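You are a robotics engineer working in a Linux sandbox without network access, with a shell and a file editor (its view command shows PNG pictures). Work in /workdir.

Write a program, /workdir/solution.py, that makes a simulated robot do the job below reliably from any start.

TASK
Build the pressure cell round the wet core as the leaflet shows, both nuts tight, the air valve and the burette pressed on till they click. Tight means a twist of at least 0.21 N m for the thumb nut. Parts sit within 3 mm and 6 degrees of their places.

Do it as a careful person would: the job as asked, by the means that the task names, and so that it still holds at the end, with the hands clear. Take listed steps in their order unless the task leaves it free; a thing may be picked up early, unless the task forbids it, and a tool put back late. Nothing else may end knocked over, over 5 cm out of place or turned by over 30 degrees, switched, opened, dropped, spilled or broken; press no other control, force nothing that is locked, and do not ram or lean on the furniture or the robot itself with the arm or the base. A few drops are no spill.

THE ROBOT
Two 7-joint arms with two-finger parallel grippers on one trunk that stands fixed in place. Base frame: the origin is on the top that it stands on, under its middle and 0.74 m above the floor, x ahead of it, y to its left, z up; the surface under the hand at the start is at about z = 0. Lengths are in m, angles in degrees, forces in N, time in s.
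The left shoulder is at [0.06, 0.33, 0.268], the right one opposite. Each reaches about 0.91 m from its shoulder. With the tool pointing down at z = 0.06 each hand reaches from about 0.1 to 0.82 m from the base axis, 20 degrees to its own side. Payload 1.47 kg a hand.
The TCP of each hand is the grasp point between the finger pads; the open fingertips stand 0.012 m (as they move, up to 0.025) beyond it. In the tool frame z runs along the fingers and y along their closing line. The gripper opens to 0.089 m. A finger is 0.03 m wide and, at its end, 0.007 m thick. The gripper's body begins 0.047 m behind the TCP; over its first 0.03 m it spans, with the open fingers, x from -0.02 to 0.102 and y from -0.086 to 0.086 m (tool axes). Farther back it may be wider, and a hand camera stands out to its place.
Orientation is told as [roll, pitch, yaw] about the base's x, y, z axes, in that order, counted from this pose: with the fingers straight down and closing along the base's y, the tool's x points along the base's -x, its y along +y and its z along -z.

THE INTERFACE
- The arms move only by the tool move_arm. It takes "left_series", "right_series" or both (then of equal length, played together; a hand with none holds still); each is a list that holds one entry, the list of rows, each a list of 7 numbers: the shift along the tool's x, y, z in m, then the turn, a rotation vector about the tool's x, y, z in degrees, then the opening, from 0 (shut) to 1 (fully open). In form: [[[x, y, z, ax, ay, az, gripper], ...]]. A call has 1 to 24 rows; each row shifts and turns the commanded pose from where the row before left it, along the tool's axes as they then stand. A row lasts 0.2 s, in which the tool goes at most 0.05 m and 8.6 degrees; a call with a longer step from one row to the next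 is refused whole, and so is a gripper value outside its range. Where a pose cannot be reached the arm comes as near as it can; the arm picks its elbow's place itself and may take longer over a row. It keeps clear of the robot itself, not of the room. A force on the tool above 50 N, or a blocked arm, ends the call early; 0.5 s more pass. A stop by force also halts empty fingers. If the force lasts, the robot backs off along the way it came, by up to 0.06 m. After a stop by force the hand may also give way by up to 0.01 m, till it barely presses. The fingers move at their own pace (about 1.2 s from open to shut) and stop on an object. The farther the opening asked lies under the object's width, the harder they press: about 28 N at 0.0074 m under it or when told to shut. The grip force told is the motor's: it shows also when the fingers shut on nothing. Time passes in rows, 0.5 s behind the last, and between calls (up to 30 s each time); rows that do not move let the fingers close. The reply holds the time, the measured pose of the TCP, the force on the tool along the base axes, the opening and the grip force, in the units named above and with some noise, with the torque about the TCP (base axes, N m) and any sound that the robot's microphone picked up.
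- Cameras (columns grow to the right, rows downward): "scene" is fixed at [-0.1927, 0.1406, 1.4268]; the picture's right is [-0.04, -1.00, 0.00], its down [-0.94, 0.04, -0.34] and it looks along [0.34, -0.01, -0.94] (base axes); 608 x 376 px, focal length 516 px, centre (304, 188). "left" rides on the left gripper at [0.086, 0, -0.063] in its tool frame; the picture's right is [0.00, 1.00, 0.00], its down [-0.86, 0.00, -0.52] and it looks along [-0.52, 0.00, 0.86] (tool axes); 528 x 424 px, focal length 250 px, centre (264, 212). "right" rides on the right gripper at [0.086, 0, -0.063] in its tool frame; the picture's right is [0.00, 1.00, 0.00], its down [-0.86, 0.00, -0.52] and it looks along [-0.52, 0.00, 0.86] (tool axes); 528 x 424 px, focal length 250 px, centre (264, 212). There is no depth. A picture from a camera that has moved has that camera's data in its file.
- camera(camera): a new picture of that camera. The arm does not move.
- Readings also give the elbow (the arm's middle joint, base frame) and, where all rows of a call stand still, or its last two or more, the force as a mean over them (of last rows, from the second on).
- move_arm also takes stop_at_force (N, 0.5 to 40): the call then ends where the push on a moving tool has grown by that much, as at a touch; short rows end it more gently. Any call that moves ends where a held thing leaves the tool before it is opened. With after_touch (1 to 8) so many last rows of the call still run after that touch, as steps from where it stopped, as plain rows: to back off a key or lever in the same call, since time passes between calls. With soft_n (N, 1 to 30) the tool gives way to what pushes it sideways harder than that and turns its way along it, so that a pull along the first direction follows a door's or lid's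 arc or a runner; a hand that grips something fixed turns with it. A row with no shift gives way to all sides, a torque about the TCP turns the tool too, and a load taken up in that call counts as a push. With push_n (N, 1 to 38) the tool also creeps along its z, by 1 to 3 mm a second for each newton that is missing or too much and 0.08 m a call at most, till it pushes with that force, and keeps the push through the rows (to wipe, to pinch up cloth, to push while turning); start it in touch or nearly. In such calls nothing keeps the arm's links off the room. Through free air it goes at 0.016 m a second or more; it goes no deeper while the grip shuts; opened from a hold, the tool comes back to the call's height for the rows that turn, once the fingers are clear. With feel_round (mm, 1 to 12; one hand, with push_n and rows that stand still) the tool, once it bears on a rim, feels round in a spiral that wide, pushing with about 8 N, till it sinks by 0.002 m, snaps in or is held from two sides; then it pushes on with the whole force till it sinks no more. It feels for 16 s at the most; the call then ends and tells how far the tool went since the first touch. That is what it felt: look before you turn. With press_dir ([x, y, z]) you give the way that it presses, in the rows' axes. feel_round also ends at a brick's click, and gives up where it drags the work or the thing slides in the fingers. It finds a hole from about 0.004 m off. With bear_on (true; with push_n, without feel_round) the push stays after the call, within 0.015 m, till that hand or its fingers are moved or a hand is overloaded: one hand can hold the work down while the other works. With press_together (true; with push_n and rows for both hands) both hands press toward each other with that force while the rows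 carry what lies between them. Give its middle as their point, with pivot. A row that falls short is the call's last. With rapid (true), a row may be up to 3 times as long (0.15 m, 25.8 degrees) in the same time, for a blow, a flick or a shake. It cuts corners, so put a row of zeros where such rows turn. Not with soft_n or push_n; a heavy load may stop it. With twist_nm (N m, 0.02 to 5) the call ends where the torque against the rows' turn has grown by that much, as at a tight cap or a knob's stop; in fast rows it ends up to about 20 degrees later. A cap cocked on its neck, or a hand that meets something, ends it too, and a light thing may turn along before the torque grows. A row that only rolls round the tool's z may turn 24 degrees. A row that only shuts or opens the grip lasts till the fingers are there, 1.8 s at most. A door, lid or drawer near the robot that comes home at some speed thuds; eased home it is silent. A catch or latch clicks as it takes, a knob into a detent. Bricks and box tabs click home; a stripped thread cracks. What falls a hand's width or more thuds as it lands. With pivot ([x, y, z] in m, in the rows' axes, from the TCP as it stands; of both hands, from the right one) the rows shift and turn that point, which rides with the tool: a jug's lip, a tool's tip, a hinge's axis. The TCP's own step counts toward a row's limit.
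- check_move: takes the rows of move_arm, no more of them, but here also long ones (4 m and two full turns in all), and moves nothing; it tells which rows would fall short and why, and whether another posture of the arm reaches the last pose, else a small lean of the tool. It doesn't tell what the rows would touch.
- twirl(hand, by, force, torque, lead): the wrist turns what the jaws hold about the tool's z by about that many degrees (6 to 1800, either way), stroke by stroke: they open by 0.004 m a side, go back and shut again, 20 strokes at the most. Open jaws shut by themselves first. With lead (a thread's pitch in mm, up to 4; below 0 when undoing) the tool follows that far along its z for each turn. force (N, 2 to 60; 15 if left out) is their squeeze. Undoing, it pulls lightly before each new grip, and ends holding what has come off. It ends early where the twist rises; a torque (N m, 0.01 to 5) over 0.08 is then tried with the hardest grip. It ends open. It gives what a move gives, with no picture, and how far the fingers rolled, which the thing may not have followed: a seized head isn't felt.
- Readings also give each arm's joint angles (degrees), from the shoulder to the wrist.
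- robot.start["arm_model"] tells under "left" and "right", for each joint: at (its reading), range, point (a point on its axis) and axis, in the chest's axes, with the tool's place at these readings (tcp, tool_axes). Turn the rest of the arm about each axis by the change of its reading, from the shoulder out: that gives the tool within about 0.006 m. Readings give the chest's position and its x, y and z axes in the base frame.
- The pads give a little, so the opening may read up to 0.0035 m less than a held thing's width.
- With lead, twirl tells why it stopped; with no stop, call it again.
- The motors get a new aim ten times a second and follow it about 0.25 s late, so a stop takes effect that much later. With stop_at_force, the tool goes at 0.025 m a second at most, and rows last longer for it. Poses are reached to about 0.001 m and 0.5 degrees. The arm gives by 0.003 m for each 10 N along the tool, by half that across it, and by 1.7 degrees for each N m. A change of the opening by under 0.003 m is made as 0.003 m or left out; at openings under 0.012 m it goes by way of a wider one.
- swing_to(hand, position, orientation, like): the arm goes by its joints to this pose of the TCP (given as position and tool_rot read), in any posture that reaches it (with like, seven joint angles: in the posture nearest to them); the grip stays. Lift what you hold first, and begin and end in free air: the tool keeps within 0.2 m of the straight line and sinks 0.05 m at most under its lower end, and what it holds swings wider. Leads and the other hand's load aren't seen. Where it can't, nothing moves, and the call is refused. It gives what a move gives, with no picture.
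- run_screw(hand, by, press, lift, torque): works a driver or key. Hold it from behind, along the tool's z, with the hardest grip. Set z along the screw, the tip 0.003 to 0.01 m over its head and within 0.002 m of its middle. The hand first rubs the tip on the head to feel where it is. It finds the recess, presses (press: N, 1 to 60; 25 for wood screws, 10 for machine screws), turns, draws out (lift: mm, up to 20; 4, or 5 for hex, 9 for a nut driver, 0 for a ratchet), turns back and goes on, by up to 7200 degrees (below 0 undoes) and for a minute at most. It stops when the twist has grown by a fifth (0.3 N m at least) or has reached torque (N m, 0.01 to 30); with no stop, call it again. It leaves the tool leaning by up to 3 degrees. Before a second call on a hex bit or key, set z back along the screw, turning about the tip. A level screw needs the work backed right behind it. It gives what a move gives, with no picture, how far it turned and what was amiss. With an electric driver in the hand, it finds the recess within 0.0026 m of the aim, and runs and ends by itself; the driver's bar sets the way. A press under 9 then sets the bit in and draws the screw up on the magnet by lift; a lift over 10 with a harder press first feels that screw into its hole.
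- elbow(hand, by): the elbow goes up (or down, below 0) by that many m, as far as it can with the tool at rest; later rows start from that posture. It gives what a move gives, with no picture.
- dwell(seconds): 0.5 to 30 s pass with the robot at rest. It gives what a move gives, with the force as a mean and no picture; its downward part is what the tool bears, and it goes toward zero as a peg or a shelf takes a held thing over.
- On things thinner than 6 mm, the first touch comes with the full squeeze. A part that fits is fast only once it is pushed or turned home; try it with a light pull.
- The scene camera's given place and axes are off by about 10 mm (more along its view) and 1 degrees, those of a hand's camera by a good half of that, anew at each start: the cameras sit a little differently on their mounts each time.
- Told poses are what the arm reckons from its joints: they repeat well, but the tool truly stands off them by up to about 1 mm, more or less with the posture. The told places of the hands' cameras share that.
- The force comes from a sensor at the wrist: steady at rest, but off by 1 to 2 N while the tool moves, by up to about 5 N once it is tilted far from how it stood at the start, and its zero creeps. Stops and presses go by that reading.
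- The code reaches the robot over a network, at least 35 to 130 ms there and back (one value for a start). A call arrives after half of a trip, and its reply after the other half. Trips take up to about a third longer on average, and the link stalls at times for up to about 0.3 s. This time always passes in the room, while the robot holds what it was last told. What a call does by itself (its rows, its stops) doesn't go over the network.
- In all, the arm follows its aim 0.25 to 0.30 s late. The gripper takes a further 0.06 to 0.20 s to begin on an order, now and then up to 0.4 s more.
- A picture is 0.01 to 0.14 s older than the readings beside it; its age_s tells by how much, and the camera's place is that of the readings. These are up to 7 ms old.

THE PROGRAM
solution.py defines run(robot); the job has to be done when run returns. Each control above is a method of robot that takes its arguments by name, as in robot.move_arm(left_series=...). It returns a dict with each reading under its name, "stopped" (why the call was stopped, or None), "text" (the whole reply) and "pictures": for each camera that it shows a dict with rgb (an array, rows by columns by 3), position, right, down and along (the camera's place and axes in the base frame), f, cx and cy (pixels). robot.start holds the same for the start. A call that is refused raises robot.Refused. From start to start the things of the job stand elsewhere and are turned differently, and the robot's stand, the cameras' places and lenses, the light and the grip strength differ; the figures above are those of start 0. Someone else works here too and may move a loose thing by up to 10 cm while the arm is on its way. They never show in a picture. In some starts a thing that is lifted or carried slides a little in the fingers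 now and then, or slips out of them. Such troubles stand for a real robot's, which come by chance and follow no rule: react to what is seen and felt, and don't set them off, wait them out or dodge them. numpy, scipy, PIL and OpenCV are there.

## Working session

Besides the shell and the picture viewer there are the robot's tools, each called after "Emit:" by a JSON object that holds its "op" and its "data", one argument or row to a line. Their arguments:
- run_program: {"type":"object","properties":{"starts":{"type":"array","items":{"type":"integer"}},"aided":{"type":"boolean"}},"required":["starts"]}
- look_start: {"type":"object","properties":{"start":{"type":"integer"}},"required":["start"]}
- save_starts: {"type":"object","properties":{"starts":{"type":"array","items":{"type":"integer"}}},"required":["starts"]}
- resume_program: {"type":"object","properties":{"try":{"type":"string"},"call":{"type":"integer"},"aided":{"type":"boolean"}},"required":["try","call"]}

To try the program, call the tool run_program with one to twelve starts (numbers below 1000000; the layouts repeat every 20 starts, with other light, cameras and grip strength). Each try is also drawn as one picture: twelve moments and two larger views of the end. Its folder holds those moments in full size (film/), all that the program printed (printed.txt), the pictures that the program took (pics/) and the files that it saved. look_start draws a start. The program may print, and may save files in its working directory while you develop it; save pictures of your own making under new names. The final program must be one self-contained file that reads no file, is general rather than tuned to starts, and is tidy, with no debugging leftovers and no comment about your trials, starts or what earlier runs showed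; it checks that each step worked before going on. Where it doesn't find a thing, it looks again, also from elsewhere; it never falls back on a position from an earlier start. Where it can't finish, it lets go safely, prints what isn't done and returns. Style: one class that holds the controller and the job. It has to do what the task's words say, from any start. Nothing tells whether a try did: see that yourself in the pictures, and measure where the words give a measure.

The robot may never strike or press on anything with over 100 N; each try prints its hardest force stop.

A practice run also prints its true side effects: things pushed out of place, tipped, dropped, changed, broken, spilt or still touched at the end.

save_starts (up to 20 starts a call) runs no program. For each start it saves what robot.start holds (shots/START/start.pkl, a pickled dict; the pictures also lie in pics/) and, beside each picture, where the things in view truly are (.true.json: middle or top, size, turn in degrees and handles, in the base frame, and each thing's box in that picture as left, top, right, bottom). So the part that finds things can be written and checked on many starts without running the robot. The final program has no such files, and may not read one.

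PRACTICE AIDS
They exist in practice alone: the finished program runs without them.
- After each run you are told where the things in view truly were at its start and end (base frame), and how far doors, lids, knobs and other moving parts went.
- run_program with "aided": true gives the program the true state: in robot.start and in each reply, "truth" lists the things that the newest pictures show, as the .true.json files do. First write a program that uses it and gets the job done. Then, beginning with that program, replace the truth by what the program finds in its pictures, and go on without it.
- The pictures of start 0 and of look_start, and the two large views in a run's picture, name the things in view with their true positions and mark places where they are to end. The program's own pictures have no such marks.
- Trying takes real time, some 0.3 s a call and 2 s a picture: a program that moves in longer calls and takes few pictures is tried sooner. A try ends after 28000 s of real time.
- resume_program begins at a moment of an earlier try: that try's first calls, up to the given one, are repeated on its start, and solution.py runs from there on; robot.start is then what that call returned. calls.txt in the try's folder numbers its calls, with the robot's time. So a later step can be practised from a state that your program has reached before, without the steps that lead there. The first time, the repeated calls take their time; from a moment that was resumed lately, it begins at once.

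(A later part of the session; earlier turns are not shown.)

```bash
cd /workdir/src; cat e_plan.py f_see.py
```

```text
    # ------------------------------------------------------------ planning

    @staticmethod
    def stance(frame):
        """1 for a part that stands upright, 0 for one that lies and -1 for one that is upside down."""
        return round(frame[2, 2])

    def styles(self, part):
        """Ways to take a part, with what each costs."""
        hold, stance = part.kind.hold, self.stance(part.pose)
        hold = hold._replace(final=not part.askew)
        deep = hold._replace(low=0.002)
        if stance == 0:
            ways = [(deep, 0, 0)]
            if part.kind is VALVE:
                ways += [(deep._replace(pinch=0.013, final=False), 0, 0.1), (VALVE_BY_ENDS, 90, 0.3),
                         (VALVE_BY_ENDS._replace(low=0.0085), 90, 0.5)]
            return {Style(each, yaw + turn, tilt): cost + abs(tilt - 38) / 200
                    for each, yaw, cost in ways for turn in (0, 180) for tilt in range(-50, 51, 5)}
        hold = hold if stance == 1 else deep
        leaning = deep._replace(final=False) if part.kind in SHALLOW else hold
        ways = [(hold, 0, 0)] + [(hold, 0, aside) for aside in (0.009, -0.009) if not hold.wall]
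        ways += [(leaning, tilt, 0) for tilt in (15, -15, 30, -30, 45, -45) if not hold.wall or abs(tilt) < 45]
        return {Style(each, yaw, tilt, aside): abs(tilt) / 40 + 70 * abs(aside)
                for yaw in YAWS for each, tilt, aside in ways}

    def grasp_pose(self, part, style):
        """The tool pose that takes a part in this style."""
        (hold, yaw, tilt, aside), stance = style, self.stance(part.pose)
        depth = {1: hold.pinch, 0: part.shape[0].half[0], -1: height(part.shape) - hold.pinch}[stance] - hold.low
        cos, sin = np.cos(np.radians(tilt)), abs(np.sin(np.radians(tilt)))
        aside += 0 if hold.wall else np.sign(tilt) * np.clip(0.015 - depth / (cos + sin), 0, 0.011)
        along = self.fingertip(hold.width) - (depth - (0.015 - abs(aside)) * sin) / cos
        bearing = heading(part.pose[:, 2])
        lean = np.degrees(np.arccos(np.clip(part.pose[2, 2], -1, 1))) - 90 * (1 - stance)
        level = pose(*(part.pose @ pose(z=hold.pinch))[:3, 3], bearing, lean) @ pose(yaw=-bearing * abs(stance))
        return level @ pose(yaw=yaw, pitch=tilt) @ DOWN @ pose(aside, -hold.wall, -along)

    @staticmethod
    def above(tool, hold):
        """The pose over a tool pose from which the arm may swing with a part."""
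        return pose(z=max(0.195 + hold.low - tool[2, 3], 0.08)) @ tool

    def rate(self, hand, tools, part, hold, opening):
        """For tool poses at the work: a merit up to 2, or -inf where they won't do, and the posture above."""
        alive, gaps, strain = np.arange(len(tools)), np.full(len(tools), 0.025), np.zeros(len(tools))
        stages = [[pose(z=z) @ tool for tool in tools] for z in (0.001, 0.025, 0.06)]
        postures, seeds = np.zeros((len(tools), 7)), None
        for goals in np.array(stages + [[self.above(tool, hold) for tool in tools]]):
            joints = postures[alive] = self.postures(hand, goals[alive], seeds)
            gaps[alive] = np.minimum(gaps[alive], self.clearance(hand, joints, opening, None, [part], planning=True))
            beyond = np.c_[55 - joints[:, 3], joints[:, 3] - 160, abs(joints[:, 6]) - 150, 20 - abs(joints[:, 5])]
            strain[alive] = np.fmax(strain[alive], np.maximum(beyond, 0).sum(1))
            alive = np.flatnonzero(gaps > 0.001)
            seeds = postures[alive]
        effort = abs(np.nan_to_num(postures) - self.joints(hand)).max(1) / 2000
        return np.where(gaps > 0.001, 1 + gaps / 0.025 - strain / 100 - effort, -np.inf), postures

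    def placings(self, hand, part, hold, grasp, goals):
        """(merit, goal, posture above it) for the goals at which a hand can set a part down, the best first."""
        tools = goals @ inverse(grasp)
        usable = (tools[:, 2, 2] < -0.4) & (hold.final | (goals[:, 2, 3] < 0.029))
        if not usable.any():
            return []
        merits, postures = self.rate(hand, tools[usable], part, hold, hold.wide - 0.005)
        return sorted((row for row in zip(merits, goals[usable], postures) if row[0] > 0), key=first, reverse=True)

    def destinations(self, part, seat):
        """Yields sets of poses for a part: at its seat, and then at clear spots where it is easier to take."""
        yield np.array([seat @ pose(yaw=yaw) for yaw in ((0, 180) if part.kind is HEAD else YAWS)])
        inside = CELL * cv2.distanceTransform(np.pad(self.table, 1).astype(np.uint8), cv2.DIST_L2, 3)[1:-1, 1:-1]
        merit = np.minimum(np.minimum(self.distance(GROUND, self.bodies([part])), inside - 0.05), 0.08)
        merit -= 0.15 * length(GROUND - self.base[:3, 3])
        for arm in self.arms.values():
            merit -= np.maximum(0.28 - length(GROUND - arm.shoulder * [1, 1, 0]), 0)
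        spots = []
        for _ in range(3):
            spots.append(GROUND.reshape(-1, 3)[merit.argmax()])
            merit[length(GROUND - spots[-1]) < 0.1] = -np.inf
        yield np.array([pose(*spot, yaw) for spot in spots for yaw in YAWS])
        if self.stance(part.pose) < 1:
            yield np.array([pose(*spot, yaw) @ self.laid(part.kind) for spot in spots for yaw in YAWS])

    def plan(self, part, seat, shunned):
        """The hand and style to take a part with, so that it can be set down too, and the posture over it."""
        costs, options = self.styles(part), []
        for hand, hold in product(HANDS, {style.hold for style in costs}):
            styles = [style for style in costs if style.hold == hold and (hand, style) not in shunned]
            tools = [self.grasp_pose(part, style) for style in styles]
            if styles:
                merits, postures = self.rate(hand, tools, part, hold, hold.wide)
                options += [(merit - costs[style] - 0.1 * self.arms[hand].parked, hand, style, tool, posture)
                            for merit, style, tool, posture in zip(merits, styles, tools, postures) if merit > -np.inf]
        options.sort(key=first, reverse=True)
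        round_about = self.stance(part.pose) and part.kind is not HEAD
        for goals in self.destinations(part, seat):
            best, known = (-np.inf,), {}
            for merit, hand, style, tool, posture in options:
                key = hand, style._replace(yaw=0) if round_about else style
                if merit + 1.9 > best[0] and key not in known:
                    known[key] = self.placings(hand, part, style.hold, inverse(tool) @ part.pose, goals)
                    if known[key]:
                        best = max(best, (merit + known[key][0][0], hand, style, posture), key=first)
            if best[0] > -np.inf:
                return best[1:]
        raise Unfinished(f"no hand can take the {part.kind.name} where it is")

    # ------------------------------------------------------------ pictures

    @staticmethod
    def paints(rgb):
        """The paints that each pixel may show."""
        logs = np.log(cv2.GaussianBlur(rgb.astype(np.float32), (0, 0), 0.7) + 6)
        light, hue = logs[..., 1], logs[..., ::2] - logs[..., 1:2]
        greenish = hue[(hue[..., 0] < 0) & (hue[..., 1] < -0.12) & (light > 3.7)]
        usual = np.median(greenish, 0) if len(greenish) else np.array([-0.1, -0.3])
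        for spread in (0.08, 0.04):
            near = greenish[length(greenish - usual) < spread]
            usual = np.median(near, 0) if len(near) else usual
        hue -= usual
        level, size = light, light.shape[::-1]
        for _ in range(2):
            weight = ((length(hue) < 0.06) & (abs(light - level) < 0.15)).astype(np.float32)
            small = cv2.resize(np.dstack([weight * light, weight]), None, fx=1 / 8, fy=1 / 8,
                               interpolation=cv2.INTER_AREA)
            sums = cv2.GaussianBlur(small, (0, 0), 2.5) + 0.02 * cv2.GaussianBlur(small, (0, 0), 12)
            sums += 1e-4 * small.mean((0, 1)) + 1e-9
            level = cv2.resize(sums[..., 0] / sums[..., 1], size)
        tones = np.dstack([light - level, hue])
        result = np.where((length(hue) < 0.065) & (abs(tones[..., 0]) < 0.45), TABLE, ANY)
        for paint, ranges in TONES.items():
            result += paint * ((cv2.inRange(tones, *np.transpose(ranges)) > 0) & (result != TABLE))
        return result.astype(np.uint16)

    def make_view(self, name, picture):
        rgb = np.asarray(picture["rgb"], np.uint8)
        view = SimpleNamespace(name=name, rgb=rgb, frame=self.camera_pose(picture), f=picture["f"], fingers=[],
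                               centre=np.array([picture["cx"], picture["cy"]]) - 0.5, paints=self.paints(rgb))
        if name in HANDS:
            view.frame = self.tool(name)
            view.fingers = [(view.frame, self.finger_shape(min(self.width(name), FULL_OPENING)))]
        balls = [self.arm_balls(hand, self.joints(hand)[None], FULL_OPENING) for hand in HANDS]
        view.balls = np.vstack([np.c_[middles[0], radii][:ARM_BALLS - 4 if hand == name else None]
                                for hand, (middles, radii) in zip(HANDS, balls)])
        return view

    def look(self, hand):
        self.views.append(self.make_view(hand, self.robot.camera(camera=hand)["pictures"][hand]))
        return self.views[-1]

    def camera(self, view):
        return view.frame @ self.arms[view.name].mount if view.name in HANDS else view.frame

    def project(self, view, points):
        """Pixel places and depths of points."""
        camera = self.camera(view)
        local = (points - camera[:3, 3]) @ camera[:3, :3]
        depth = np.maximum(local[..., 2], 1e-3)
        return view.f * local[..., :2] / depth[..., None] + view.centre, depth

    @staticmethod
    def outline(shape, eye, pitch):
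        """Points at this pitch, and their tangents, on the edges and flanks of a shape as an eye sees it."""
        points, tangents = [], []

        def line(a, b):
            count = int(length(b - a) / pitch)
            points.append(a + np.outer((np.arange(count) + 0.5) / max(count, 1), b - a))
            tangents.append(np.tile(b - a, (count, 1)))

        for middle, half, bore, _ in shape:
            if bore is None:
                for axis, signs in product(range(3), product((-1, 1), repeat=2)):
                    line(*(middle + half * np.insert(signs, axis, end) for end in (-1, 1)))
                continue
            for radius, z in product((half[0], bore), {round(-half[2], 3), round(half[2], 3)}):
                angles = np.linspace(0, 2 * np.pi, int(2 * np.pi * radius / pitch), endpoint=False)
                ring = np.c_[np.cos(angles), np.sin(angles), 0 * angles]
                points.append(middle + radius * ring + [0, 0, np.sign(z) * half[2]])
                tangents.append(np.cross([0, 0, 1], ring))
            away = (eye - middle)[:2]
            for side in (-1, 1) if length(away) > half[0] else ():
                angle = np.radians(heading(away)) + side * np.arccos(half[0] / length(away))
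                line(*(middle + half * [np.cos(angle), np.sin(angle), end] for end in (-1, 1)))
        tangents = np.vstack(tangents)
        return np.vstack(points), tangents / length(tangents)[:, None]

    def edges(self, view, frame, shape, others, reach):
        """Looks for a body's edges within so many pixels of where they should show.

        Returns how far off they are, how sure that is, the points on the body,
        and by how many pixels they go across the edge for each metre that they move.
        """
        camera = self.camera(view)
        eye, local_eye = camera[:3, 3], (inverse(frame) @ camera)[:3, 3]
        points, tangents = self.outline(shape, local_eye, 3 * max(length(local_eye), 0.08) / view.f)
        rays = carry(frame, points) - eye
        pixels, depths = self.project(view, eye + rays)
        shown = ((pixels > reach + 3) & (pixels < 2 * view.centre - reach - 3)).all(1)
        shown &= self.trace(eye, rays, [(frame, shape)], -0.0003)[0] >= 1
        shown &= self.trace(eye, rays, others, -0.0003)[0] >= 1
        shown &= self.trace(eye, rays, view.fingers, 0.0015)[0] >= 1
        if not shown.any():
            return np.zeros(0), np.zeros(0), np.zeros((0, 3)), np.zeros((0, 3))
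        rays, pixels = rays[shown], pixels[shown]
        across = np.cross(rays, tangents[shown] @ frame[:3, :3].T) + 1e-12
        across /= length(across @ camera[:3, :2])[:, None]
        normals = across @ camera[:3, :2]

        steps = np.arange(-reach - 1, reach + 1.01, 0.5)
        profile = 0
        for aside in (-1, 0, 1):
            places = (pixels + aside * normals[:, ::-1] * [1, -1])[:, None] + steps[:, None] * normals[:, None]
            profile += cv2.remap(view.rgb, places.astype(np.float32), None, cv2.INTER_LINEAR).astype(float) / 3
        profile = np.sqrt(profile + 10)
        steps, contrast = steps[2:-2], length(profile[:, 4:] - profile[:, :-4])
        peaks = np.pad((contrast[:, 1:-1] >= contrast[:, :-2]) & (contrast[:, 1:-1] >= contrast[:, 2:]), ((0, 0), (1, 1)))
        best = np.clip((peaks * contrast * np.exp(-2 * (steps / reach) ** 2)).argmax(1), 1, len(steps) - 2)
        before, top, after = (contrast[np.arange(len(best)), best + i] for i in (-1, 0, 1))
        offsets = steps[best] + 0.25 * (after - before) / np.maximum(2 * top - before - after, 1e-6)
        sure = peaks.any(1) * np.clip((top - 0.35) / 0.8, 0, 1)
        return np.clip(offsets, -reach, reach), sure, eye + rays, across * view.f / depths[shown, None]

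    def fit(self, frame, shape, views, slack, reaches, others=(), pivot=None, calibrate=False):
        """Fits a body's edges to pictures; returns its pose and the share of its edges that are found.

        The slack tells how far it may shift (m) and turn (rad) about the axes of the pivot, which are
        the room's if none is given. With calibrate, the mounts of the hands' cameras are fitted along.
        """
        def slope(axes, points, pull):
            return np.c_[pull @ axes[:3, :3], np.cross(points - axes[:3, 3], pull) @ axes[:3, :3]]

        pivot = pose(*frame[:3, 3]) if pivot is None else pivot
        slack = np.r_[slack, ([0.007] * 3 + [0.01] * 3) * 2 if calibrate else np.zeros(12)]
        total, share = np.zeros(18), 0.0
        for reach in reaches:
            rows = [np.zeros((0, 20))]
            for view in views:
                offsets, sure, *found = self.edges(view, frame, shape, others, reach)
                by_camera = [-slope(self.camera(view), *found) * (view.name == hand) for hand in HANDS]
                rows.append(np.c_[offsets, sure, np.hstack([slope(pivot, *found)] + by_camera) * slack])
            rows = np.vstack(rows)
            if len(rows) < 8:
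                return frame, 0.0
            offsets, sure, slopes, step = rows[:, 0], rows[:, 1], rows[:, 2:], np.zeros(18)
            for _ in range(6):
                weights = 0.3 * sure / (1 + ((offsets - slopes @ step) / (0.25 * reach)) ** 2)
                step = np.linalg.solve(slopes.T * weights @ slopes + np.eye(18), slopes.T * weights @ offsets - total)
            share = np.mean((sure > 0.2) * (abs(offsets - slopes @ step) < 1))
            total += step
            body, *mounts = (nudge(part) for part in (step * slack).reshape(3, 6))
            frame, pivot = pivot @ body @ inverse(pivot) @ frame, pivot @ body
            for hand, change in zip(HANDS, mounts):
                self.arms[hand].mount = self.arms[hand].mount @ change
        return frame, share
```

```bash
cd /workdir/src; cat g_find.py z_run.py x_dev.py
```

```text
    # ------------------------------------------------------------- finding

    def uncovered(self, view, bodies, overlaid=False):
        """A picture's paints, with nought where the robot or one of these bodies shows.

        If the bodies may be overlaid, they count as table where they show their own paints.
        """
        cover = np.zeros(view.paints.shape, np.uint16)
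        angles = np.arange(12) * np.pi / 6
        ring = np.c_[np.cos(angles), np.sin(angles), 0 * angles]
        rims = np.vstack([ring + [0, 0, 1], ring - [0, 0, 1]])
        corners = np.array(list(product((-1, 1), repeat=3)))
        globe = np.vstack([ring, 0.7 * rims, [0, 0, 1], [0, 0, -1]])
        clouds = [(ball[:3] + 1.1 * ball[3] * globe, ANY) for ball in view.balls]
        clouds += [(carry(frame, middle + (half + 0.0015) * (corners if bore is None else rims)), paint)
                   for frame, shape in bodies + view.fingers for middle, half, bore, paint in shape]
        for cloud, paint in clouds:
            pixels, depths = self.project(view, cloud)
            pixels = np.round(pixels[depths > 0.005]).astype(np.int32)
            if len(pixels) > 2:
                cover |= cv2.fillConvexPoly(np.zeros_like(cover), cv2.convexHull(pixels), paint)
        if overlaid:
            return np.where(cover & view.paints, np.uint16(TABLE), view.paints) * (cover < ANY)
        return view.paints * (cover == 0)

    def sample(self, view, paints, points):
        pixels, depths = self.project(view, points)
        pixels[depths < 0.01] = -1
        return cv2.remap(paints, pixels.astype(np.float32), None, cv2.INTER_NEAREST)

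    def spots(self, sights, shape, region, levels):
        """Yields points over a region where the paints of a shape gather, the likeliest first.

        With each come the pictures that show it best.
        """
        wanted, spread, merits = sum({solid.paint for solid in shape} - {ANY}), 0.7 * length(shape[0].half[:2]), []
        for level in levels:
            shown = np.array([self.sample(view, paints, GROUND + [0, 0, level]) for view, paints in sights])
            looks = (shown > 0).sum(0) + 0.5
            share, foreign = (region * (shown & wanted > 0).sum(0) / looks) ** 1.5, (shown > ANY).sum(0) / looks
            near, far, clutter = (cv2.GaussianBlur(image, (0, 0), times * spread / CELL, borderType=cv2.BORDER_CONSTANT)
                                  for image, times in ((share, 1), (share, 2), (foreign, 3)))
            merits.append((near - far) * (1 - clutter) ** 4)
        merit = np.max(merits, 0)
        peaks = (merit == cv2.dilate(merit, np.ones((7, 7)))) & (merit > 0.001) & region
        points = GROUND + np.take(levels, np.argmax(merits, 0))[..., None] * [0, 0, 1]
        for point in points[peaks][np.argsort(-merit[peaks])]:
            ends = np.array([[[*point[:2], 0], [*point[:2], height(shape)]]])
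            ranks = [length(self.camera(view)[:3, 3] - point) + (self.sample(view, paints, ends) == 0).sum()
                     for view, paints in sights]
            yield point, [sights[i] for i in np.argsort(ranks)[:5]]

    def match(self, sights, frame, shape, span, mounted=False):
        """Slides a body over the table by up to a span; returns its best score, from 0 to 1, and that pose.

        The score asks for the body's paints within its outline and, unless it is mounted, for the table round it.
        """
        steps = np.linspace(-span, span, 9)
        shifts = np.array(list(product(steps, steps, [0])))
        corners = np.array([solid.middle + sign * solid.half for solid in shape for sign in (-1, 1)])
        middle = carry(frame, (corners.max(0) + corners.min(0))[None] / 2)[0]
        radius = 0.6 * length(np.ptp(corners, axis=0)) + 0.003
        lattice = np.array(list(product(np.linspace(-radius, radius, 40), repeat=2)))
        groups = [TABLE, *{solid.paint for solid in shape} - {ANY}]
        sums, areas = np.zeros((len(groups), 2, len(shifts))), np.zeros(len(groups))
        for view, paints in sights:
            eye = self.camera(view)[:3, 3]
            rays = middle - eye + lattice @ np.linalg.svd((middle - eye)[None])[2][1:]
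            depths, wanted = self.trace(eye, rays, [(frame, shape)])
            points = eye + rays * np.where(wanted, depths, 1)[:, None]
            gap = cv2.distanceTransform((wanted == 0).reshape(40, 40).astype(np.uint8), cv2.DIST_L2, 3).ravel()
            gap = gap * radius / 20 - 1.5 * length(middle - eye) / view.f
            wanted[(gap > 0) & (gap < 0.003 + radius / 10)] = TABLE
            for i, paint in enumerate(groups):
                if (wanted == paint).any():
                    shown = self.sample(view, paints, points[wanted == paint] + shifts[:, None])
                    sums[i] += (shown & paint > 0).mean(1), (shown > 0).mean(1)
                    areas[i] += shown.shape[1]
        powers = np.r_[not mounted, areas[1:] / max(areas[1:].sum(), 1)]
        scores = np.prod(((sums[:, 0] + 0.01) / (sums[:, 1] + 0.15)) ** powers[:, None], 0)
        return scores.max(), pose(*shifts[scores.argmax()]) @ frame

    def search(self, shape, rests, levels=(0.008,), askew=False):
        """The best score and pose for a shape in the present pictures.

        It lies on the table in one of its resting poses or, if askew, it may be anywhere about one of them.
        """
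        known, span, best = self.bodies(), 0.003 + 0.35 * length(shape[0].half[:2]), (0.0, None)
        sights = [(view, self.uncovered(view, known, askew)) for view in self.views]
        region = self.table & (askew | (self.distance(GROUND, known) > 0.002))
        free = np.array([0, 0, 0.03 * askew, askew, askew, len(rests) > 1])
        for _, (point, near) in zip(range(3 if askew else 5), self.spots(sights, shape, region, levels) if sights else ()):
            found = max((self.match(near, pose(*point * [1, 1, askew]) @ rest, shape, span) for rest in rests), key=first)
            for turn in (15, 15, 10) * askew + (10, 6, 3):
                middle = carry(found[1], shape[0].middle[None])[0]
                steps = [np.zeros(6)] + [sign * step for step in np.diag(free)[free > 0] for sign in (-1, 1)]
                found = max((self.match(near, about(middle, nudge(step * np.radians(turn))) @ found[1], shape,
                                        span * turn / 20) for step in steps), key=first)
            frame, share = self.fit(found[1], shape, [view for view, _ in near],
                                    0.1 * free + [span / 2, span / 2, 0, 0, 0, 0], (5, 4, 3, 2), known)
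            best = max(best, (found[0] * share ** 0.5, frame), key=first)
        return best

    def map_table(self, views):
        """Notes where the table shows, and takes its far edges for walls."""
        seen = np.zeros(GROUND.shape[:2], np.uint8)
        for view in views:
            shown = self.sample(view, view.paints, GROUND) == TABLE
            seen |= cv2.morphologyEx(shown.astype(np.uint8), cv2.MORPH_OPEN, np.ones((5, 5)))
        _, labels, stats, _ = cv2.connectedComponentsWithStats(seen)
        seen &= stats[labels, 4] * CELL ** 2 > 0.01
        if seen.any():
            self.table = cv2.fillConvexPoly(0 * seen, cv2.convexHull(cv2.findNonZero(seen)), 1) > 0
        free = [GROUND[seen > 0][:, :2]] + [view.balls[:, :2] + side * view.balls[:, 3:]
                                            for view in views for side in product((-0.7, 0.7), repeat=2)]
        corners = cv2.approxPolyDP(cv2.convexHull(np.vstack(free).astype(np.float32)), 0.005, True)[:, 0]
        sides = np.roll(corners, -1, 0) - corners
        normals = sides[:, ::-1] * [1, -1] / length(sides)[:, None]
        self.walls = [(normal, normal @ corner) for normal, corner in zip(normals, corners)
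                      if -75 < heading(normal) < 115]

    def survey(self, places):
        """Looks at the table from high up; places that are shut off get a second chance as more is seen."""
        for _ in range(2):
            left = []
            for hand, x, y, bearing in places:
                if not self.look_at(hand, (x, y, 0), 0.47, bearing, 12):
                    left.append((hand, x, y, bearing))
                elif self.base is None:
                    self.map_table(self.views + [self.overview])
            places = left

    def find_fixed(self, name, shape, rest, least):
        rests = [pose(yaw=yaw) @ rest for yaw in YAWS]
        for places in ((), WIDER_SURVEY):
            self.survey(places)
            score, frame = self.search(shape, rests)
            if score > least:
                return frame
        raise Unfinished(f"the {name} was not found")

    def circle_base(self, hand):
        """Takes pictures of the base from above, with the wrist rolled all round."""
        views, middle = [], self.base @ pose(0.03)
        for shift, z, rolls in ((0.05, 0.3, (90,)), (-0.05, 0.3, (-90,)), (0, 0.185, (-135, -45, 45, 135))):
            goals = [pose(shift, -shift, z) @ middle @ pose(yaw=yaw) @ DOWN for yaw in YAWS]
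            joints = self.postures(hand, goals)
            free = np.flatnonzero(self.clearance(hand, joints, FULL_OPENING, planning=True, floor=self.floor) > 0.025)
            for roll in rolls if len(free) else ():
                best = free[abs(joints[free, 6] - roll).argmin()]
                if self.travel(hand, joints[best], goals[best]):
                    views.append(self.look(hand))
        return views

    def learn_room(self):
        """Finds the table, the leaflet and the base, and on the base how the hands' cameras sit."""
        self.views = [self.make_view(hand, self.robot.start["pictures"][hand]) for hand in HANDS]
        self.map_table(self.views + [self.overview])
        self.survey(SURVEY)
        self.leaflet = self.find_fixed("leaflet", SHEET, pose(y=-0.08) @ SHEET_LEAN, 0.15)
        self.base = self.find_fixed("base", BASE, pose(-0.03), 0.25)
        self.map_table(self.views)
        self.floor, slack = 0.15, [0.01, 0.01, 0, 0, 0, 0.05]
        rounds = [self.circle_base(hand) for hand in sorted(HANDS, key=lambda hand: self.arms[hand].parked)]
        self.base, share = self.fit(self.base, BASE, self.views, slack, (14, 12, 10, 8, 6, 4, 3), calibrate=True)
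        if share < 0.5:
            raise Unfinished("the base could not be measured")
        for views in rounds:
            if len(views) > 3:
                self.fit(self.base, BASE, views, [0.01, 0.01, 0, 0.002, 0.002, 0.05], (6, 4, 3, 3, 2, 2, 2),
                         calibrate=True)
        self.base = self.fit(self.base, BASE, sum(rounds, []), slack, (4, 3, 2))[0]
        self.leaflet = self.fit(self.leaflet, SHEET, self.views, slack, (8, 5, 3, 2))[0]
        self.map_table(self.views)

    @staticmethod
    def laid(kind):
        """The pose of a part that lies on its side, with its painted middle over the origin."""
        middle = 0.014 if kind is VALVE else 0.01 if kind is BURETTE else height(kind.shape) / 2
        return pose(z=kind.shape[0].half[0], pitch=90) @ pose(z=-middle)

    def locate(self, part):
        """The best score and pose for a part in the present pictures, and whether that pose is askew."""
        kind, levels = part.kind, (0.008, 0.045) if part.kind is CORE else (0.008,)
        upright = [pose(yaw=yaw) for yaw in range(0, 180 if kind is HEAD else 1, 20)]
        lying = [pose(yaw=yaw) @ self.laid(kind) for yaw in range(0, 360, 20)]
        if not part.fallen:
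            return *self.search(part.shape, lying if kind is VALVE else upright, levels), False
        flipped = [pose(z=height(kind.shape), roll=180)] * (kind is NUT)
        score, frame = self.search(part.shape, upright + flipped + lying * (kind not in (*SHALLOW, HEAD)), levels)
        leaning = [pose(yaw=yaw, pitch=pitch) @ rest @ pose(*-kind.shape[0].middle) for rest in upright[::3]
                   for pitch in ((15, 40) if kind in (*SHALLOW, HEAD) else (15, 45, 75)) for yaw in range(0, 360, 30)]
        other_score, other = self.search(part.shape, leaning, (0.012, 0.026, 0.04, 0.054), askew=True)
        return (other_score, other, True) if other_score > 1.15 * score else (score, frame, False)

    def find_part(self, hand, part, visited):
        """Searches the pictures for a part; one that is doubtful or has fallen is looked at from three sides."""
        for turn in (180, 60, 300, None):
            score, frame, askew = self.locate(part)
            if score > (0.27 if part.fallen or part.kind is BURETTE else 0.38) and (turn is None or not part.fallen):
                part.pose, part.askew = frame, askew
                break
            place = frame[:3, 3] if score > (0.15 if part.last is None else 0.25) else part.last
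            if turn is None or place is None:
                break
            if all(turn != other or length(place - there) > 0.04 for other, there in visited):
                visited.append((turn, place))
                any(self.look_at(each, place * [1, 1, 0], 0.3, heading(place - self.arms[hand].shoulder) + turn, 25)
                    for each in (hand, self.other(hand)))
        part.last = None

    def find_parts(self, hand, wanted):
        """Looks for missing parts near where they last showed, and for the wanted ones over the whole table."""
        visited = []
        for place in (None, *SURVEY, *WIDER_SURVEY):
            self.survey([place] if place else [])
            for part in self.parts:
                if part.pose is None:
                    self.find_part(hand, part, visited)
            if all(part.pose is not None for part in wanted):
                break

    def lose(self, part, place, fallen=False):
        """Notes that a part is no longer where it was, so that the pictures taken so far don't count."""
        part.pose, part.last, part.fallen = None, place[:3, 3], part.fallen or fallen
        self.views = [] if fallen else self.views[-1:]

    def recheck(self, view):
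        """Looks in a picture for loose parts that have left the table bare where they were."""
        for part in self.parts:
            if part.pose is None or part.seated or part.grasp is not None:
                continue
            others, marks = self.bodies([part]), carry(part.pose, self.balls(part.shape)[None, :, :3])
            if (self.sample(view, self.uncovered(view, others), marks) == TABLE).mean() > 0.7:
                if self.fit(part.pose, part.shape, [view], [0.003, 0.003, 0.001, 0, 0, 0], (7, 4, 3), others)[1] < 0.2:
                    self.lose(part, part.pose)

    def measure(self, part, views, reaches):
        """Measures a part that stands or lies still anew; returns the share of its edges that are found."""
        spin = 0.09 * (part.kind is HEAD or not self.stance(part.pose))
        slack = [0.003, 0.003, 0.002, 0.05, 0.05, 0.05] if part.askew else [0.003, 0.003, 0, 0, 0, spin]
        pivot = pose(*(part.pose @ pose(z=part.hold.pinch))[:3, 3])
        part.pose, share = self.fit(part.pose, part.shape, views, slack, reaches, self.bodies([part]), pivot)
        return share


def run(robot):
    CellBuilder(robot).build()

import pickle,time,traceback,os
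np.set_printoptions(precision=4,suppress=True,linewidth=200)
T0=time.time();TR=open('trace.txt','w',buffering=1);DEPTH=[0];PICS=[];CTX=[]
def say(*a): print('  '*DEPTH[0],*a,file=TR)
def short(x):
    if isinstance(x,SimpleNamespace): return x.kind.name if hasattr(x,'kind') else 'view%s'%getattr(x,'n','')
    if isinstance(x,Kind): return x.name
    if isinstance(x,Style): return 'S(%s%d,%d,%g)'%('' if x.hold.final else 'w%g,low%g,'%(x.hold.width,x.hold.low),x.yaw,x.tilt,x.aside)
    if isinstance(x,set): return str(len(x))
    if isinstance(x,np.ndarray): return 'P%s/%d'%(x[:3,3].round(4),round(np.degrees(np.arccos(np.clip(abs(x[2,2]),0,1))))) if x.shape==(4,4) else str(x.round(0).astype(int)) if x.shape==(7,) else 'arr'
    if isinstance(x,(tuple,list)): return '('+','.join(short(y) for y in x[:5])+')' if not isinstance(x,Solid) else 's'
    if isinstance(x,(float,np.floating)): return '%.4g'%x
    return str(x)[:60]
class Spy:
    def __init__(s,r): s.r=r;s.start=r.start;s.Refused=r.Refused;s.n=0;s.clock=r.start['clock'];s.truth=None
    def __getattr__(s,n):
        f=getattr(s.r,n)
        def g(**k):
            try: r=f(**k)
            except s.r.Refused as e:
                say('REFUSED',n,{a:np.round(b,2).tolist() if isinstance(b,list) else b for a,b in k.items() if 'series' not in a},e);raise
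            s.n+=1;s.clock=r.get('clock',s.clock);s.truth=r.get('truth',s.truth)
            h=k.get('hand') or ('left' if 'left_series' in k else 'right')
            o={a:b for a,b in k.items() if 'series' not in a and a not in('hand','press_dir')}
            if n=='check_move' and 'every row' not in r['text']: say('CHECK',r['text'][:200])
            if n=='twirl' or (n=='move_arm' and (o or r['stopped'] or r.get('heard'))) or (n=='swing_to' and (r['stopped'] or r.get('heard'))):
                say('#%d'%s.n,n,o if n!='swing_to' else '',r[h+'_position'],r[h+'_tool_rot'],'w',r[h+'_gripper_width'],'F',r[h+'_wrist_force'],'M',r[h+'_moment'],{a:str(b)[:200 if 'feel' in a or n=='twirl' or 'push_n' in k else 45] for a,b in r.items() if not a.startswith(('left','right','chest','clock','truth','pictures','text','stopped in')) and b})
            return r
        return g
def save(s,f): pickle.dump({x:y for x,y in vars(s).items() if x not in('robot','parts','views','overview')}|{'parts':[dict(vars(p),kind=p.kind.name,shape=None,hold=None) for p in s.parts]},open(f,'wb'))
def traced(name):
    f=getattr(CellBuilder,name)
    def g(s,*a,**k):
        quiet=name in('measure','proud','holds','settle','grip','sits','plan','lose','look_at_load','look_at','travel','park')
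        if not quiet: say('>',name,short(list(a)),'t=%.0f #%d w=%.0f'%(s.robot.clock,s.robot.n,time.time()-T0));DEPTH[0]+=1;CTX.append(name)
        g0=s.arms[a[0]].load.grasp if name=='look_at_load' else None
        if name in('install','tighten'):
            save(s,'state%d.pkl'%s.robot.n)
        try: r=f(s,*a,**k)
        finally:
            if not quiet: DEPTH[0]-=1;CTX.pop()
        if g0 is not None:
            g1=s.arms[a[0]].load.grasp;say('load',short(r),'shift',((g1-g0)[:3,3]*1000).round(2),'turn',Rotation.from_matrix(g1[:3,:3]@g0[:3,:3].T).as_rotvec(degrees=True).round(1))
        elif name=='measure': say('measure',short(list(a[:2])),short(a[0].pose),short(r))
        elif name in('travel','park','look_at'):
            if not r: say('FAILED',name,short(list(a)))
        elif quiet: say(name,short(list(a)),'=',short(r))
        elif r is not None: say('<',name,short(r))
        return r
    setattr(CellBuilder,name,g)
for _n in 'learn_room install tighten twirl find_parts plan pick approach deliver insert measure look_at_load settle press_home release sits lose travel park look_at stand_back feel_round'.split():
    if hasattr(CellBuilder,_n): traced(_n)
_look,_search,_proud,_fit,_match=CellBuilder.look,CellBuilder.search,CellBuilder.proud,CellBuilder.fit,CellBuilder.match
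def look(s,h):
    v=_look(s,h);v.n=len(PICS);a=s.arms[h]
    PICS.append(dict(n=v.n,name=h,jpg=cv2.imencode('.png',v.rgb)[1],frame=v.frame,f=v.f,centre=v.centre,balls=v.balls,width=s.width(h),mount=a.mount,ctx='/'.join(CTX),call=s.robot.n,base=s.base,leaflet=s.leaflet,
        parts=[(p.kind.name,p.pose,p.grasp,p.seated) for p in s.parts],truth=s.robot.truth))
    return v
def search(s,shape,*a,**k):
    r=_search(s,shape,*a,**k);say('search',[k.name for k in KINDS if k.shape is shape],len(s.views),short(r),'askew'*bool(k));return r
def proud(s,*a):
    r=_proud(s,*a);say('proud %.1f side'%(r*1000),((s.tool(a[0])@s.arms[a[0]].load.grasp-a[1])[:2,3]*1000).round(2));return r
def fit(s,frame,shape,*a,**k):
    r=_fit(s,frame,shape,*a,**k)
    if shape is BASE and s.base is not None: say('base fit',((r[0]-frame)[:3,3]*1000).round(2),'%.2f'%heading((r[0]@inverse(frame))[:,0]),'share %.2f'%r[1])
    return r
def match(s,*a,**k):
    r=_match(s,*a,**k)
    if k: say('match %.2f'%r[0])
    return r
CellBuilder.look,CellBuilder.search,CellBuilder.proud,CellBuilder.fit,CellBuilder.match=look,search,proud,fit,match
RESUME=None
def restore(robot,path):
    st=pickle.load(open(path,'rb'));c=CellBuilder.__new__(CellBuilder);K={k.name:k for k in KINDS}
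    parts=[SimpleNamespace(**dict(dict(fallen=False,askew=False,reach=None)|p,kind=K[p['kind']],shape=K[p['kind']].shape,hold=K[p['kind']].hold)) for p in st.pop('parts')]
    vars(c).update(st,robot=robot,parts=parts,views=[]);robot.n=int(path.split('state')[-1][:-4]);return c
def run(robot):
    robot=Spy(robot);t=time.process_time()
    try:
        if RESUME: resumed(restore(robot,RESUME))
        else: CellBuilder(robot).build()
    except Exception: traceback.print_exc();say(traceback.format_exc())
    print('END cpu=%.0f wall=%.0f'%(time.process_time()-t,time.time()-T0));pickle.dump(PICS,open('pics.pkl','wb'))
```

```bash
cd /workdir; ls; ls tries 2>/dev/null | tail -20; cat src/t29.py src/an.py src/tr.sh src/t27.py src/t30.py src/ed.py
```

```text
a.py
base0.npy
circ.py
dv.py
exp1.py
exp2.py
fitbase.py
lib0.py
lib1.py
lm.py
lm2.py
mont.py
pics
pr.sh
run.py
runs
sheet.py
shots
solution.py
src
start0
t1.py
v
import sys,glob,re
for d in sorted(glob.glob(f'/workdir/runs/{sys.argv[1]}*')):
    L=[re.sub(' +',' ',l.strip()) for l in open(d+'/trace.txt')];on=False;out=[];prev=''
    for l in L:
        if l.startswith('> install') or l.startswith('> tighten'): on=sys.argv[2] in l
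        if not on: continue
        o=None
        if l.startswith('settle'): o='|'
        elif l.startswith('proud'): o='%s[%s]'%(l.split()[1],','.join('%.1f'%float(x) for x in l.split('[')[1][:-1].split()))
        elif l.startswith('#') and "'feel_round'" in l: o='FEEL'+('*' if 'snap' in l else '')
        elif l.startswith('#') and 'snap' in l: o='SNAP'+l.split("': ")[1].split('}')[0]
        if o and o!=prev: out.append(o);prev=o
    print(d[-3:],' '.join(out)[:int(sys.argv[3])])
import sys,glob,re,numpy as np
for d in sorted(sum([glob.glob(f'/workdir/runs/{a}*') for a in sys.argv[1:]],[])):
    print('==',d.split('/')[-1]);cur='';out=[];L=[re.sub(' +',' ',l.strip()) for l in open(d+'/trace.txt')]
    for i,l in enumerate(L):
        o=None
        if l.startswith(('> install','> tighten')):
            if out: print(' ',cur,'|',' ; '.join(out)[:int(__import__('os').environ.get('W',600))])
            cur=(l.split('(')[1].split(',')[0].split(' ')[-1] if 'install' in l else 'tighten')+l[l.rindex(' #'):l.rindex(' w')];out=[]
        elif l.startswith('plan'): plan=l[l.index('= (')+3:l.rindex(',[')];o='plan '+plan if out or re.search(r'S\(w|,-?[1-9]\d?,0\)|009',plan) else None
        elif l.startswith('lose'): o='LOSE'+l[5:].split('P[')[0].split(' ')[-1]+l.split('P[')[1].split(']')[0]
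        elif l.startswith(('FAILED','REFUSED','CHECK','Traceback')): o=l[:15] if l[0]=='F' else l[:110]
        elif l.startswith('< pick False'): o='nopick'
        elif l.startswith('load'):
            v=np.array(l.split('[')[1].split(']')[0].split(),float);t=np.array(l.split('[')[2].split(']')[0].split(),float)
            if abs(v).max()>0.9 or abs(t).max()>1: o=f'slid{l.split()[1][4:]}{v.round(1).tolist()}/{t[1]}'
        elif "'feel_round'" in l: o='feel'+('' if 'sank and bears' in l else '?')+L[i+1][5:]
        elif l.startswith('sits') and 'False' in l: o='NOTSIT '+L[i-2]+L[i-1][-30:]
        elif l.startswith('search') and cur and out: o='s'+l.split("'")[1].split()[-1][:3]+l.split('(')[1][:4]
        elif 'heard' in l: o=l[l.index("'heard'")+9:].split("'")[1]+(l.split("stop_at_force': ")[1].split('}')[0] if 'stop_at_force' in l else '')
        elif l.startswith('< twirl'): o=l[9:].split(',')[0]+('' if 'None' in l else 'T' if 'rose' in l else l[12:90])
        elif "'stop_at_force': 8" in l and 'stopped' in l: o='TOUCH'+l.split()[0]
        elif l.startswith('< insert') and 'P[' not in l: o='noinsert'
        if o: out.append(o)
    if out: print(' ',cur,'|',' ; '.join(out)[:int(__import__('os').environ.get('W',600))])
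grep -v "> find_parts\|> pick\|> approach\|> release\|> deliver\|< approach True\|< pick True\|< insert P\|> feel_round" /workdir/runs/$1/trace.txt | sed 's/^ *//; s/  */ /g; s/move_arm //; s/stopped in row/row/; s/stop_at_force/f/' | cut -c1-${2:-170}
import pickle,glob,sys,numpy as np
for d in sorted(glob.glob(f'/workdir/runs/{sys.argv[1]}*')):
    P=pickle.load(open(d+'/pics.pkl','rb'));last={}
    if d.endswith('82') and len(sys.argv)>2: print(P[-1]['truth'][:3])
    for p in P:
        for t in p['truth'] or []:
            if t['centre'][2]>0.03 and t['name']!='leaflet': last[t['name']]=t
    print(d[-3:],' '.join('%s:%s'%(n.split()[-1][:3],t.get('tilt')) for n,t in last.items()))
from dev import *
import glob
TB=np.array([(0.4137,0.1803),(0.3430,0.1096),(0.215,0.07),(0.215,0.12),(0.2723,0.1096),(0.3430,0.1803)]);ALL={}
for d in sorted(glob.glob(f'/workdir/runs/{sys.argv[1]}*')):
    P=pickle.load(open(d+'/pics.pkl','rb'));B=P[-1]['base'];b0=TB[length(TB-B[:2,3]).argmin()];out=['base%s'%((B[:2,3]-b0)*1e3).round(1)];done=set()
    for i,p in enumerate(P[:-1]):
        for j,(n,F,g,se) in enumerate(p['parts']):
            if g is None and P[i-1]['parts'][j][2] is not None and P[i+1]['parts'][j][3] and K[n] in (DISC,SLEEVE,CORE,COLLAR,HEAD):
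                tr=lambda q:[np.array(t['centre']) for t in q['truth'] if t['name']==n]
                q=P[i-1];E=q['frame']@q['parts'][j][2]@pose(z=height(K[n].shape)/2);a=q['frame'][:2,1];b=np.array([-a[1],a[0]]);b*=np.sign(b@q['frame'][:2,0]);R=np.array([b,a])*1e3
                e=R@(tr(q)[0]-E[:3,3])[:2] if tr(q) else np.zeros(2);f=tr(p)[0][:2]-b0;end=[tr(x)[0] for x in P if tr(x)][-1][:2]-b0
                out.append('%s e%s seat%s got%s>%.1f'%(n.split()[-1][:3],e.round(1),(R@(F[:2,3]-b0)).round(1),(R@f).round(1),length(end)*1e3))
                ALL.setdefault(n,[]).append([*e,*(R@(F[:2,3]-b0)),*(R@f),(tr(q)[0][2]-E[2,3])*1e3 if tr(q) else 0])
    if len(sys.argv)>2 and d[-3:] in sys.argv[2]: print(d[-3:],' '.join(' '.join(out).split()))
    else: print(d[-3:],out[0],[o.split('>')[1] for o in out[1:]])
for n,a in ALL.items(): print(n,'e,seat,got,ez mean',np.mean(a,0).round(1),'sd',np.std(a,0).round(1))
def edit(f,*pairs):
    s=open(f).read()
    for a,b in pairs:
        if isinstance(a,tuple):
            i=s.index(a[0]);j=s.index(a[1],i) if a[1] else len(s);s=s[:i]+b+s[j:]
        else:
            assert s.count(a)==1,(f,a,s.count(a));s=s.replace(a,b)
    open(f,'w').write(s)
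```

```bash
cd /workdir/src; ls ../runs | tail -14; for p in disc sleeve core collar head spacer nut valve burette; do echo "== $p"; python t29.py 024 $p 150; done
```

```text
022_start99
023_start98
024_start104
024_start105
024_start108
024_start109
024_start112
024_start114
024_start116
024_start117
024_start118
024_start82
024_start83
024_start84
== disc
104 | -0.8[-0.1,-0.3]
105 | -0.1[-0.4,-0.1]
108 | -0.2[0.5,-0.5]
109 | -0.0[-0.2,-0.1]
112 | 2.7[-0.3,-0.1] FEEL 0.8[-1.1,0.9]
114 | 1.8[-0.3,-0.1]
116 | 0.6[-0.2,0.1]
117 | 1.2[-0.3,-0.0]
118 | -0.2[-0.1,-0.0]
t82 | -1.0[0.8,-0.1]
t83 | 2.1[-0.5,-0.1] FEEL -0.3[-1.4,0.0]
t84 | -1.2[-0.2,1.0]
== sleeve
104 | 1.0[0.2,0.1]
105 | 4.1[0.3,-0.1] FEEL -1.3[-0.9,-1.5]
108 | 4.1[0.2,-0.2] FEEL -0.4[-1.0,-1.2]
109 | 2.7[-0.6,-0.4] -2.0[0.2,-0.3]
112 | 5.2[0.0,0.3] FEEL -0.5[-2.3,-2.3]
114 | 5.0[-0.4,-0.1] FEEL -0.5[-2.6,-0.2]
116 | 5.3[-0.2,-0.1] FEEL 0.8[-0.8,-0.3]
117 | 4.2[0.1,-0.1] FEEL -0.0[0.8,0.3]
118 | 4.1[0.6,-0.6] FEEL -0.9[0.4,1.8]
t82 | 4.8[0.1,0.0] FEEL 0.0[-1.9,-0.5]
t83 | 4.1[0.4,-0.3] FEEL -1.4[-0.0,-2.6]
t84 | 5.0[0.5,-0.8] FEEL -0.6[-0.5,-2.7]
== core
104 | 5.6[0.0,-0.3] FEEL 0.2[-4.2,0.5]
105 | 6.2[0.2,-0.1] FEEL -0.9[0.1,-1.6]
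108 | 7.0[0.4,-0.1] FEEL -0.1[0.2,-0.6]
109 | -0.4[-0.1,0.1]
112 | 6.6[0.3,-0.2] FEEL -1.0[-3.3,-2.0]
114 | -0.4[0.3,0.3]
116 | 0.0[-0.0,0.5]
117 | 7.6[0.3,-0.7] FEEL -0.1[0.8,0.9]
118 | 7.5[-1.0,0.2] FEEL -0.2[-1.6,0.3]
t82 | 0.1[-0.1,0.4]
t83 | 7.1[-0.3,-0.7] FEEL -0.4[0.1,-0.8]
t84 | 7.1[0.1,0.2] FEEL -0.3[0.2,-1.1]
== collar
104 | 8.3[-0.6,0.1] FEEL 0.1[-3.1,-1.6]
105 | 7.9[0.1,-0.0] FEEL 0.2[-0.9,0.1]
108 | 8.1[0.3,0.8] FEEL 2.1[1.1,0.5]
109 | 7.7[0.0,-0.1] FEEL 0.2[0.3,0.1]
112 | 7.5[0.4,-0.2] FEEL 1.3[0.5,-1.5]
114 | 7.5[0.1,0.2] FEEL 0.1[0.6,1.0]
116 | 6.6[0.2,-0.6] FEEL 0.4[0.9,-1.5]
117 | 0.6[0.4,0.3]
118 | 0.1[-0.1,-0.4]
t82 | 7.2[-0.2,0.3] FEEL 0.4[-1.1,0.4]
t83 | 7.9[0.5,-0.3] FEEL 7.9[-1.2,-0.2] | 8.3[0.3,0.3] FEEL 7.9[3.3,1.0] | 5.2[-0.3,-0.0] 5.0[-0.2,-0.1] | 7.9[0.6,-0.5] FEEL 1.2[0.9,0.2]
t84 | 7.4[0.7,-0.9] FEEL 0.1[-0.9,-0.5]
== head
104 | -0.6[0.6,0.1]
105 | -0.4[-0.0,0.2]
108 | 0.4[-0.5,-0.7]
109 | 0.4[0.1,-0.3]
112 | 5.7[-0.4,0.4] -1.0[0.0,0.2]
114 | 28.3[-0.3,0.3] FEEL -0.7[-1.1,-0.1]
116 | 0.1[-0.1,0.2]
117 | 29.2[0.6,-0.5] FEEL 0.2[2.3,0.6]
118 | 28.9[-0.5,0.7] FEEL 0.5[-0.1,1.3]
t82 | -0.2[-0.9,-0.4]
t83 | 28.6[0.4,-0.3] FEEL -0.3[0.3,-0.7]
t84 | 0.2[0.3,-0.1]
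== spacer
104 | 16.7[0.1,-0.5] FEEL -3.5[-2.5,-2.2] | 17.3[-0.2,-0.3] FEEL -2.1[-0.6,-0.0]
105 | -0.4[0.2,-0.2] | 19.1[-0.2,0.4] FEEL -1.5[-0.9,-1.5]
108 | 18.2[-1.1,0.3] FEEL 9.3[-2.7,-0.3] | 0.1[-0.2,0.0]
109 | 15.7[-0.2,-0.1] -1.2[-0.1,0.5] | 17.0[-0.6,-0.2] FEEL -1.3[-0.8,-0.8]
112 | 16.9[0.1,-1.2] FEEL -3.4[-0.7,-1.3] | 17.6[-0.4,-0.1] FEEL -1.6[0.3,-0.8]
114 | 17.7[0.3,0.5] FEEL -2.4[-0.9,0.5] | 16.6[-0.2,0.1] FEEL -2.0[0.3,-0.3]
116 | 17.8[0.4,-0.2] FEEL -2.3[0.8,-0.1] | 19.0[-0.9,-0.0] FEEL 0.3[-1.6,2.6]
117 | 16.2[0.5,0.8] FEEL -3.3[0.9,1.0] | 17.6[-0.1,0.2] FEEL -3.3[-2.0,0.9]
118 | 19.1[-0.1,0.1] FEEL -2.1[5.0,-0.8]
t82 | 0.2[-0.2,0.4] | 19.1[-0.1,0.2] FEEL -2.1[-1.1,-2.5]
t83 | 17.8[0.7,-0.2] FEEL -3.6[-0.5,-0.9] | 17.3[0.4,-0.0] FEEL -1.8[-0.4,-0.8]
t84 | -0.4[0.2,-0.8] | 18.4[-0.0,-0.4] FEEL -2.2[1.2,2.1]
== nut
104 | 1.7[-0.5,-0.2] FEEL -0.4[-0.4,-0.2] | -1.0[-0.1,-0.9]
105 | -0.3[0.3,0.2] | 1.0[0.6,-0.1]
108 | 2.0[0.3,-0.6] FEEL -0.4[-0.6,-1.0] | -0.1[0.0,-0.4]
109 | -0.2[-0.6,-0.1] | 0.0[-0.5,1.4]
112 | 1.8[0.3,0.5] FEEL -1.0[-3.1,-1.4] | 2.6[-0.1,0.1] FEEL -0.7[2.0,-0.8]
114 | 0.8[0.2,0.3] | 1.3[0.0,-0.2]
116 | 2.2[-0.1,-0.2] FEEL -2.4[0.2,-2.2] | 2.8[-0.8,0.3] FEEL -0.1[-4.0,0.8]
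117 | 0.2[-0.3,0.6] | 2.0[0.2,0.9] FEEL 1.7[0.4,1.0] | 1.0[0.2,0.5]
118 
t82 | -0.2[-0.3,-0.2] | -0.4[-0.7,-0.9]
t83 | 2.2[-0.4,0.1] FEEL -3.0[-0.7,0.2] | 1.7[0.2,-0.3] FEEL 1.1[0.2,-0.6]
t84 | -0.8[0.1,0.8] | -0.1[0.1,-0.7]
== valve
104 | 9.3[0.6,-0.4] FEEL 4.6[-1.7,-0.0] | 8.3[-1.6,0.3] FEEL 4.2[-1.5,0.4] SNAP18
105 | 7.5[0.5,-0.6] FEEL 4.7[1.3,-0.3] | 9.0[-0.2,0.2] FEEL 4.7[0.9,-0.5] | 6.4[0.2,-0.8] 4.0[0.5,-1.0] SNAP18
108 | 7.8[0.0,0.8] FEEL 5.3[0.1,0.3] | 8.1[-0.1,0.5] FEEL 4.9[0.1,0.7] | 8.0[-0.1,0.4] FEEL 5.0[0.1,0.4] | 10.8[-0.4,0.1] FEEL 5.2[2.1,0.2] | 8.6[1.3,0.4]
109 | 8.4[0.3,0.1] FEEL 4.1[-0.2,0.9] SNAP12
112 | 8.3[0.1,-0.8] FEEL 5.1[-0.0,-0.7] | 9.9[0.4,-0.6] FEEL 5.7[0.3,-1.4] | 12.1[-0.0,0.4] FEEL 7.4[2.3,0.5] | 7.7[-0.2,-0.3] FEEL 5.0[0.1,-0.3] | 7.4[0.
114 | 6.4[-0.6,0.1] SNAP12 0.2[-0.5,0.3] -2.3[-1.0,0.6] | 6.3[-0.1,0.5] 3.5[-0.1,0.5] SNAP18
116 | 8.6[-0.2,-0.5] FEEL 5.3[-0.2,-0.7] | 8.4[-0.2,-0.6] FEEL 6.0[-2.8,-1.2] | 11.9[0.5,-0.2] FEEL 6.7[-2.8,-1.1] | 9.0[-0.6,-0.3] FEEL 5.5[0.1,-0.3] | 8
117 | 9.5[-0.7,0.2] FEEL 5.3[-0.4,0.1] | 9.7[1.0,-0.3] FEEL 5.7[1.2,-0.0] | 8.2[-0.6,0.2] FEEL 7.5[-0.6,0.4] | 7.7[0.1,-0.6] FEEL 5.2[0.4,-0.8] | 8.9[-0.1
118 
t82 
t83 | 10.1[-0.2,0.2] FEEL 5.7[0.6,1.6] | 10.4[0.3,0.1] FEEL 5.7[1.1,0.7] | 9.7[0.9,0.6] FEEL 5.6[0.7,0.7] | 8.8[0.8,-0.3] FEEL 5.6[1.5,1.2] | 9.9[0.2,-0.3
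t84 | 9.1[-0.4,-1.1] FEEL 5.0[-0.8,-1.3] | 7.9[-0.3,-1.1] FEEL 5.3[-0.4,-1.5] | 7.8[0.1,-0.8] FEEL 6.1[-0.0,-0.9] | 8.1[0.2,-1.3] FEEL 5.2[0.3,-1.6] | 9.0
== burette
104 | 1.2[0.1,0.3] SNAP18
105 | 1.0[0.3,-0.7] SNAP18
108 | 1.4[-0.1,0.2] SNAP18
109 | 7.3[0.3,-0.2] FEEL 0.6[0.6,2.8] SNAP12
112 | 1.0[-0.2,0.1] SNAP18
114 | 1.3[0.4,0.3] SNAP18
116 | 6.9[-0.0,-0.2] 1.4[0.1,-0.7] SNAP18
117 | 0.6[0.3,0.7] SNAP18
118 
t82 
t83 | 11.1[-0.1,-0.0] FEEL 10.3[-0.3,-2.0] | 10.3[-0.1,-0.6] FEEL 9.1[0.9,1.1] | 9.8[0.1,-1.5] FEEL 8.7[1.1,-0.3] | 7.3[0.2,-0.1] FEEL* -0.0[0.1,-0.2] -0.
t84 | 1.1[-0.1,0.2] SNAP18
```

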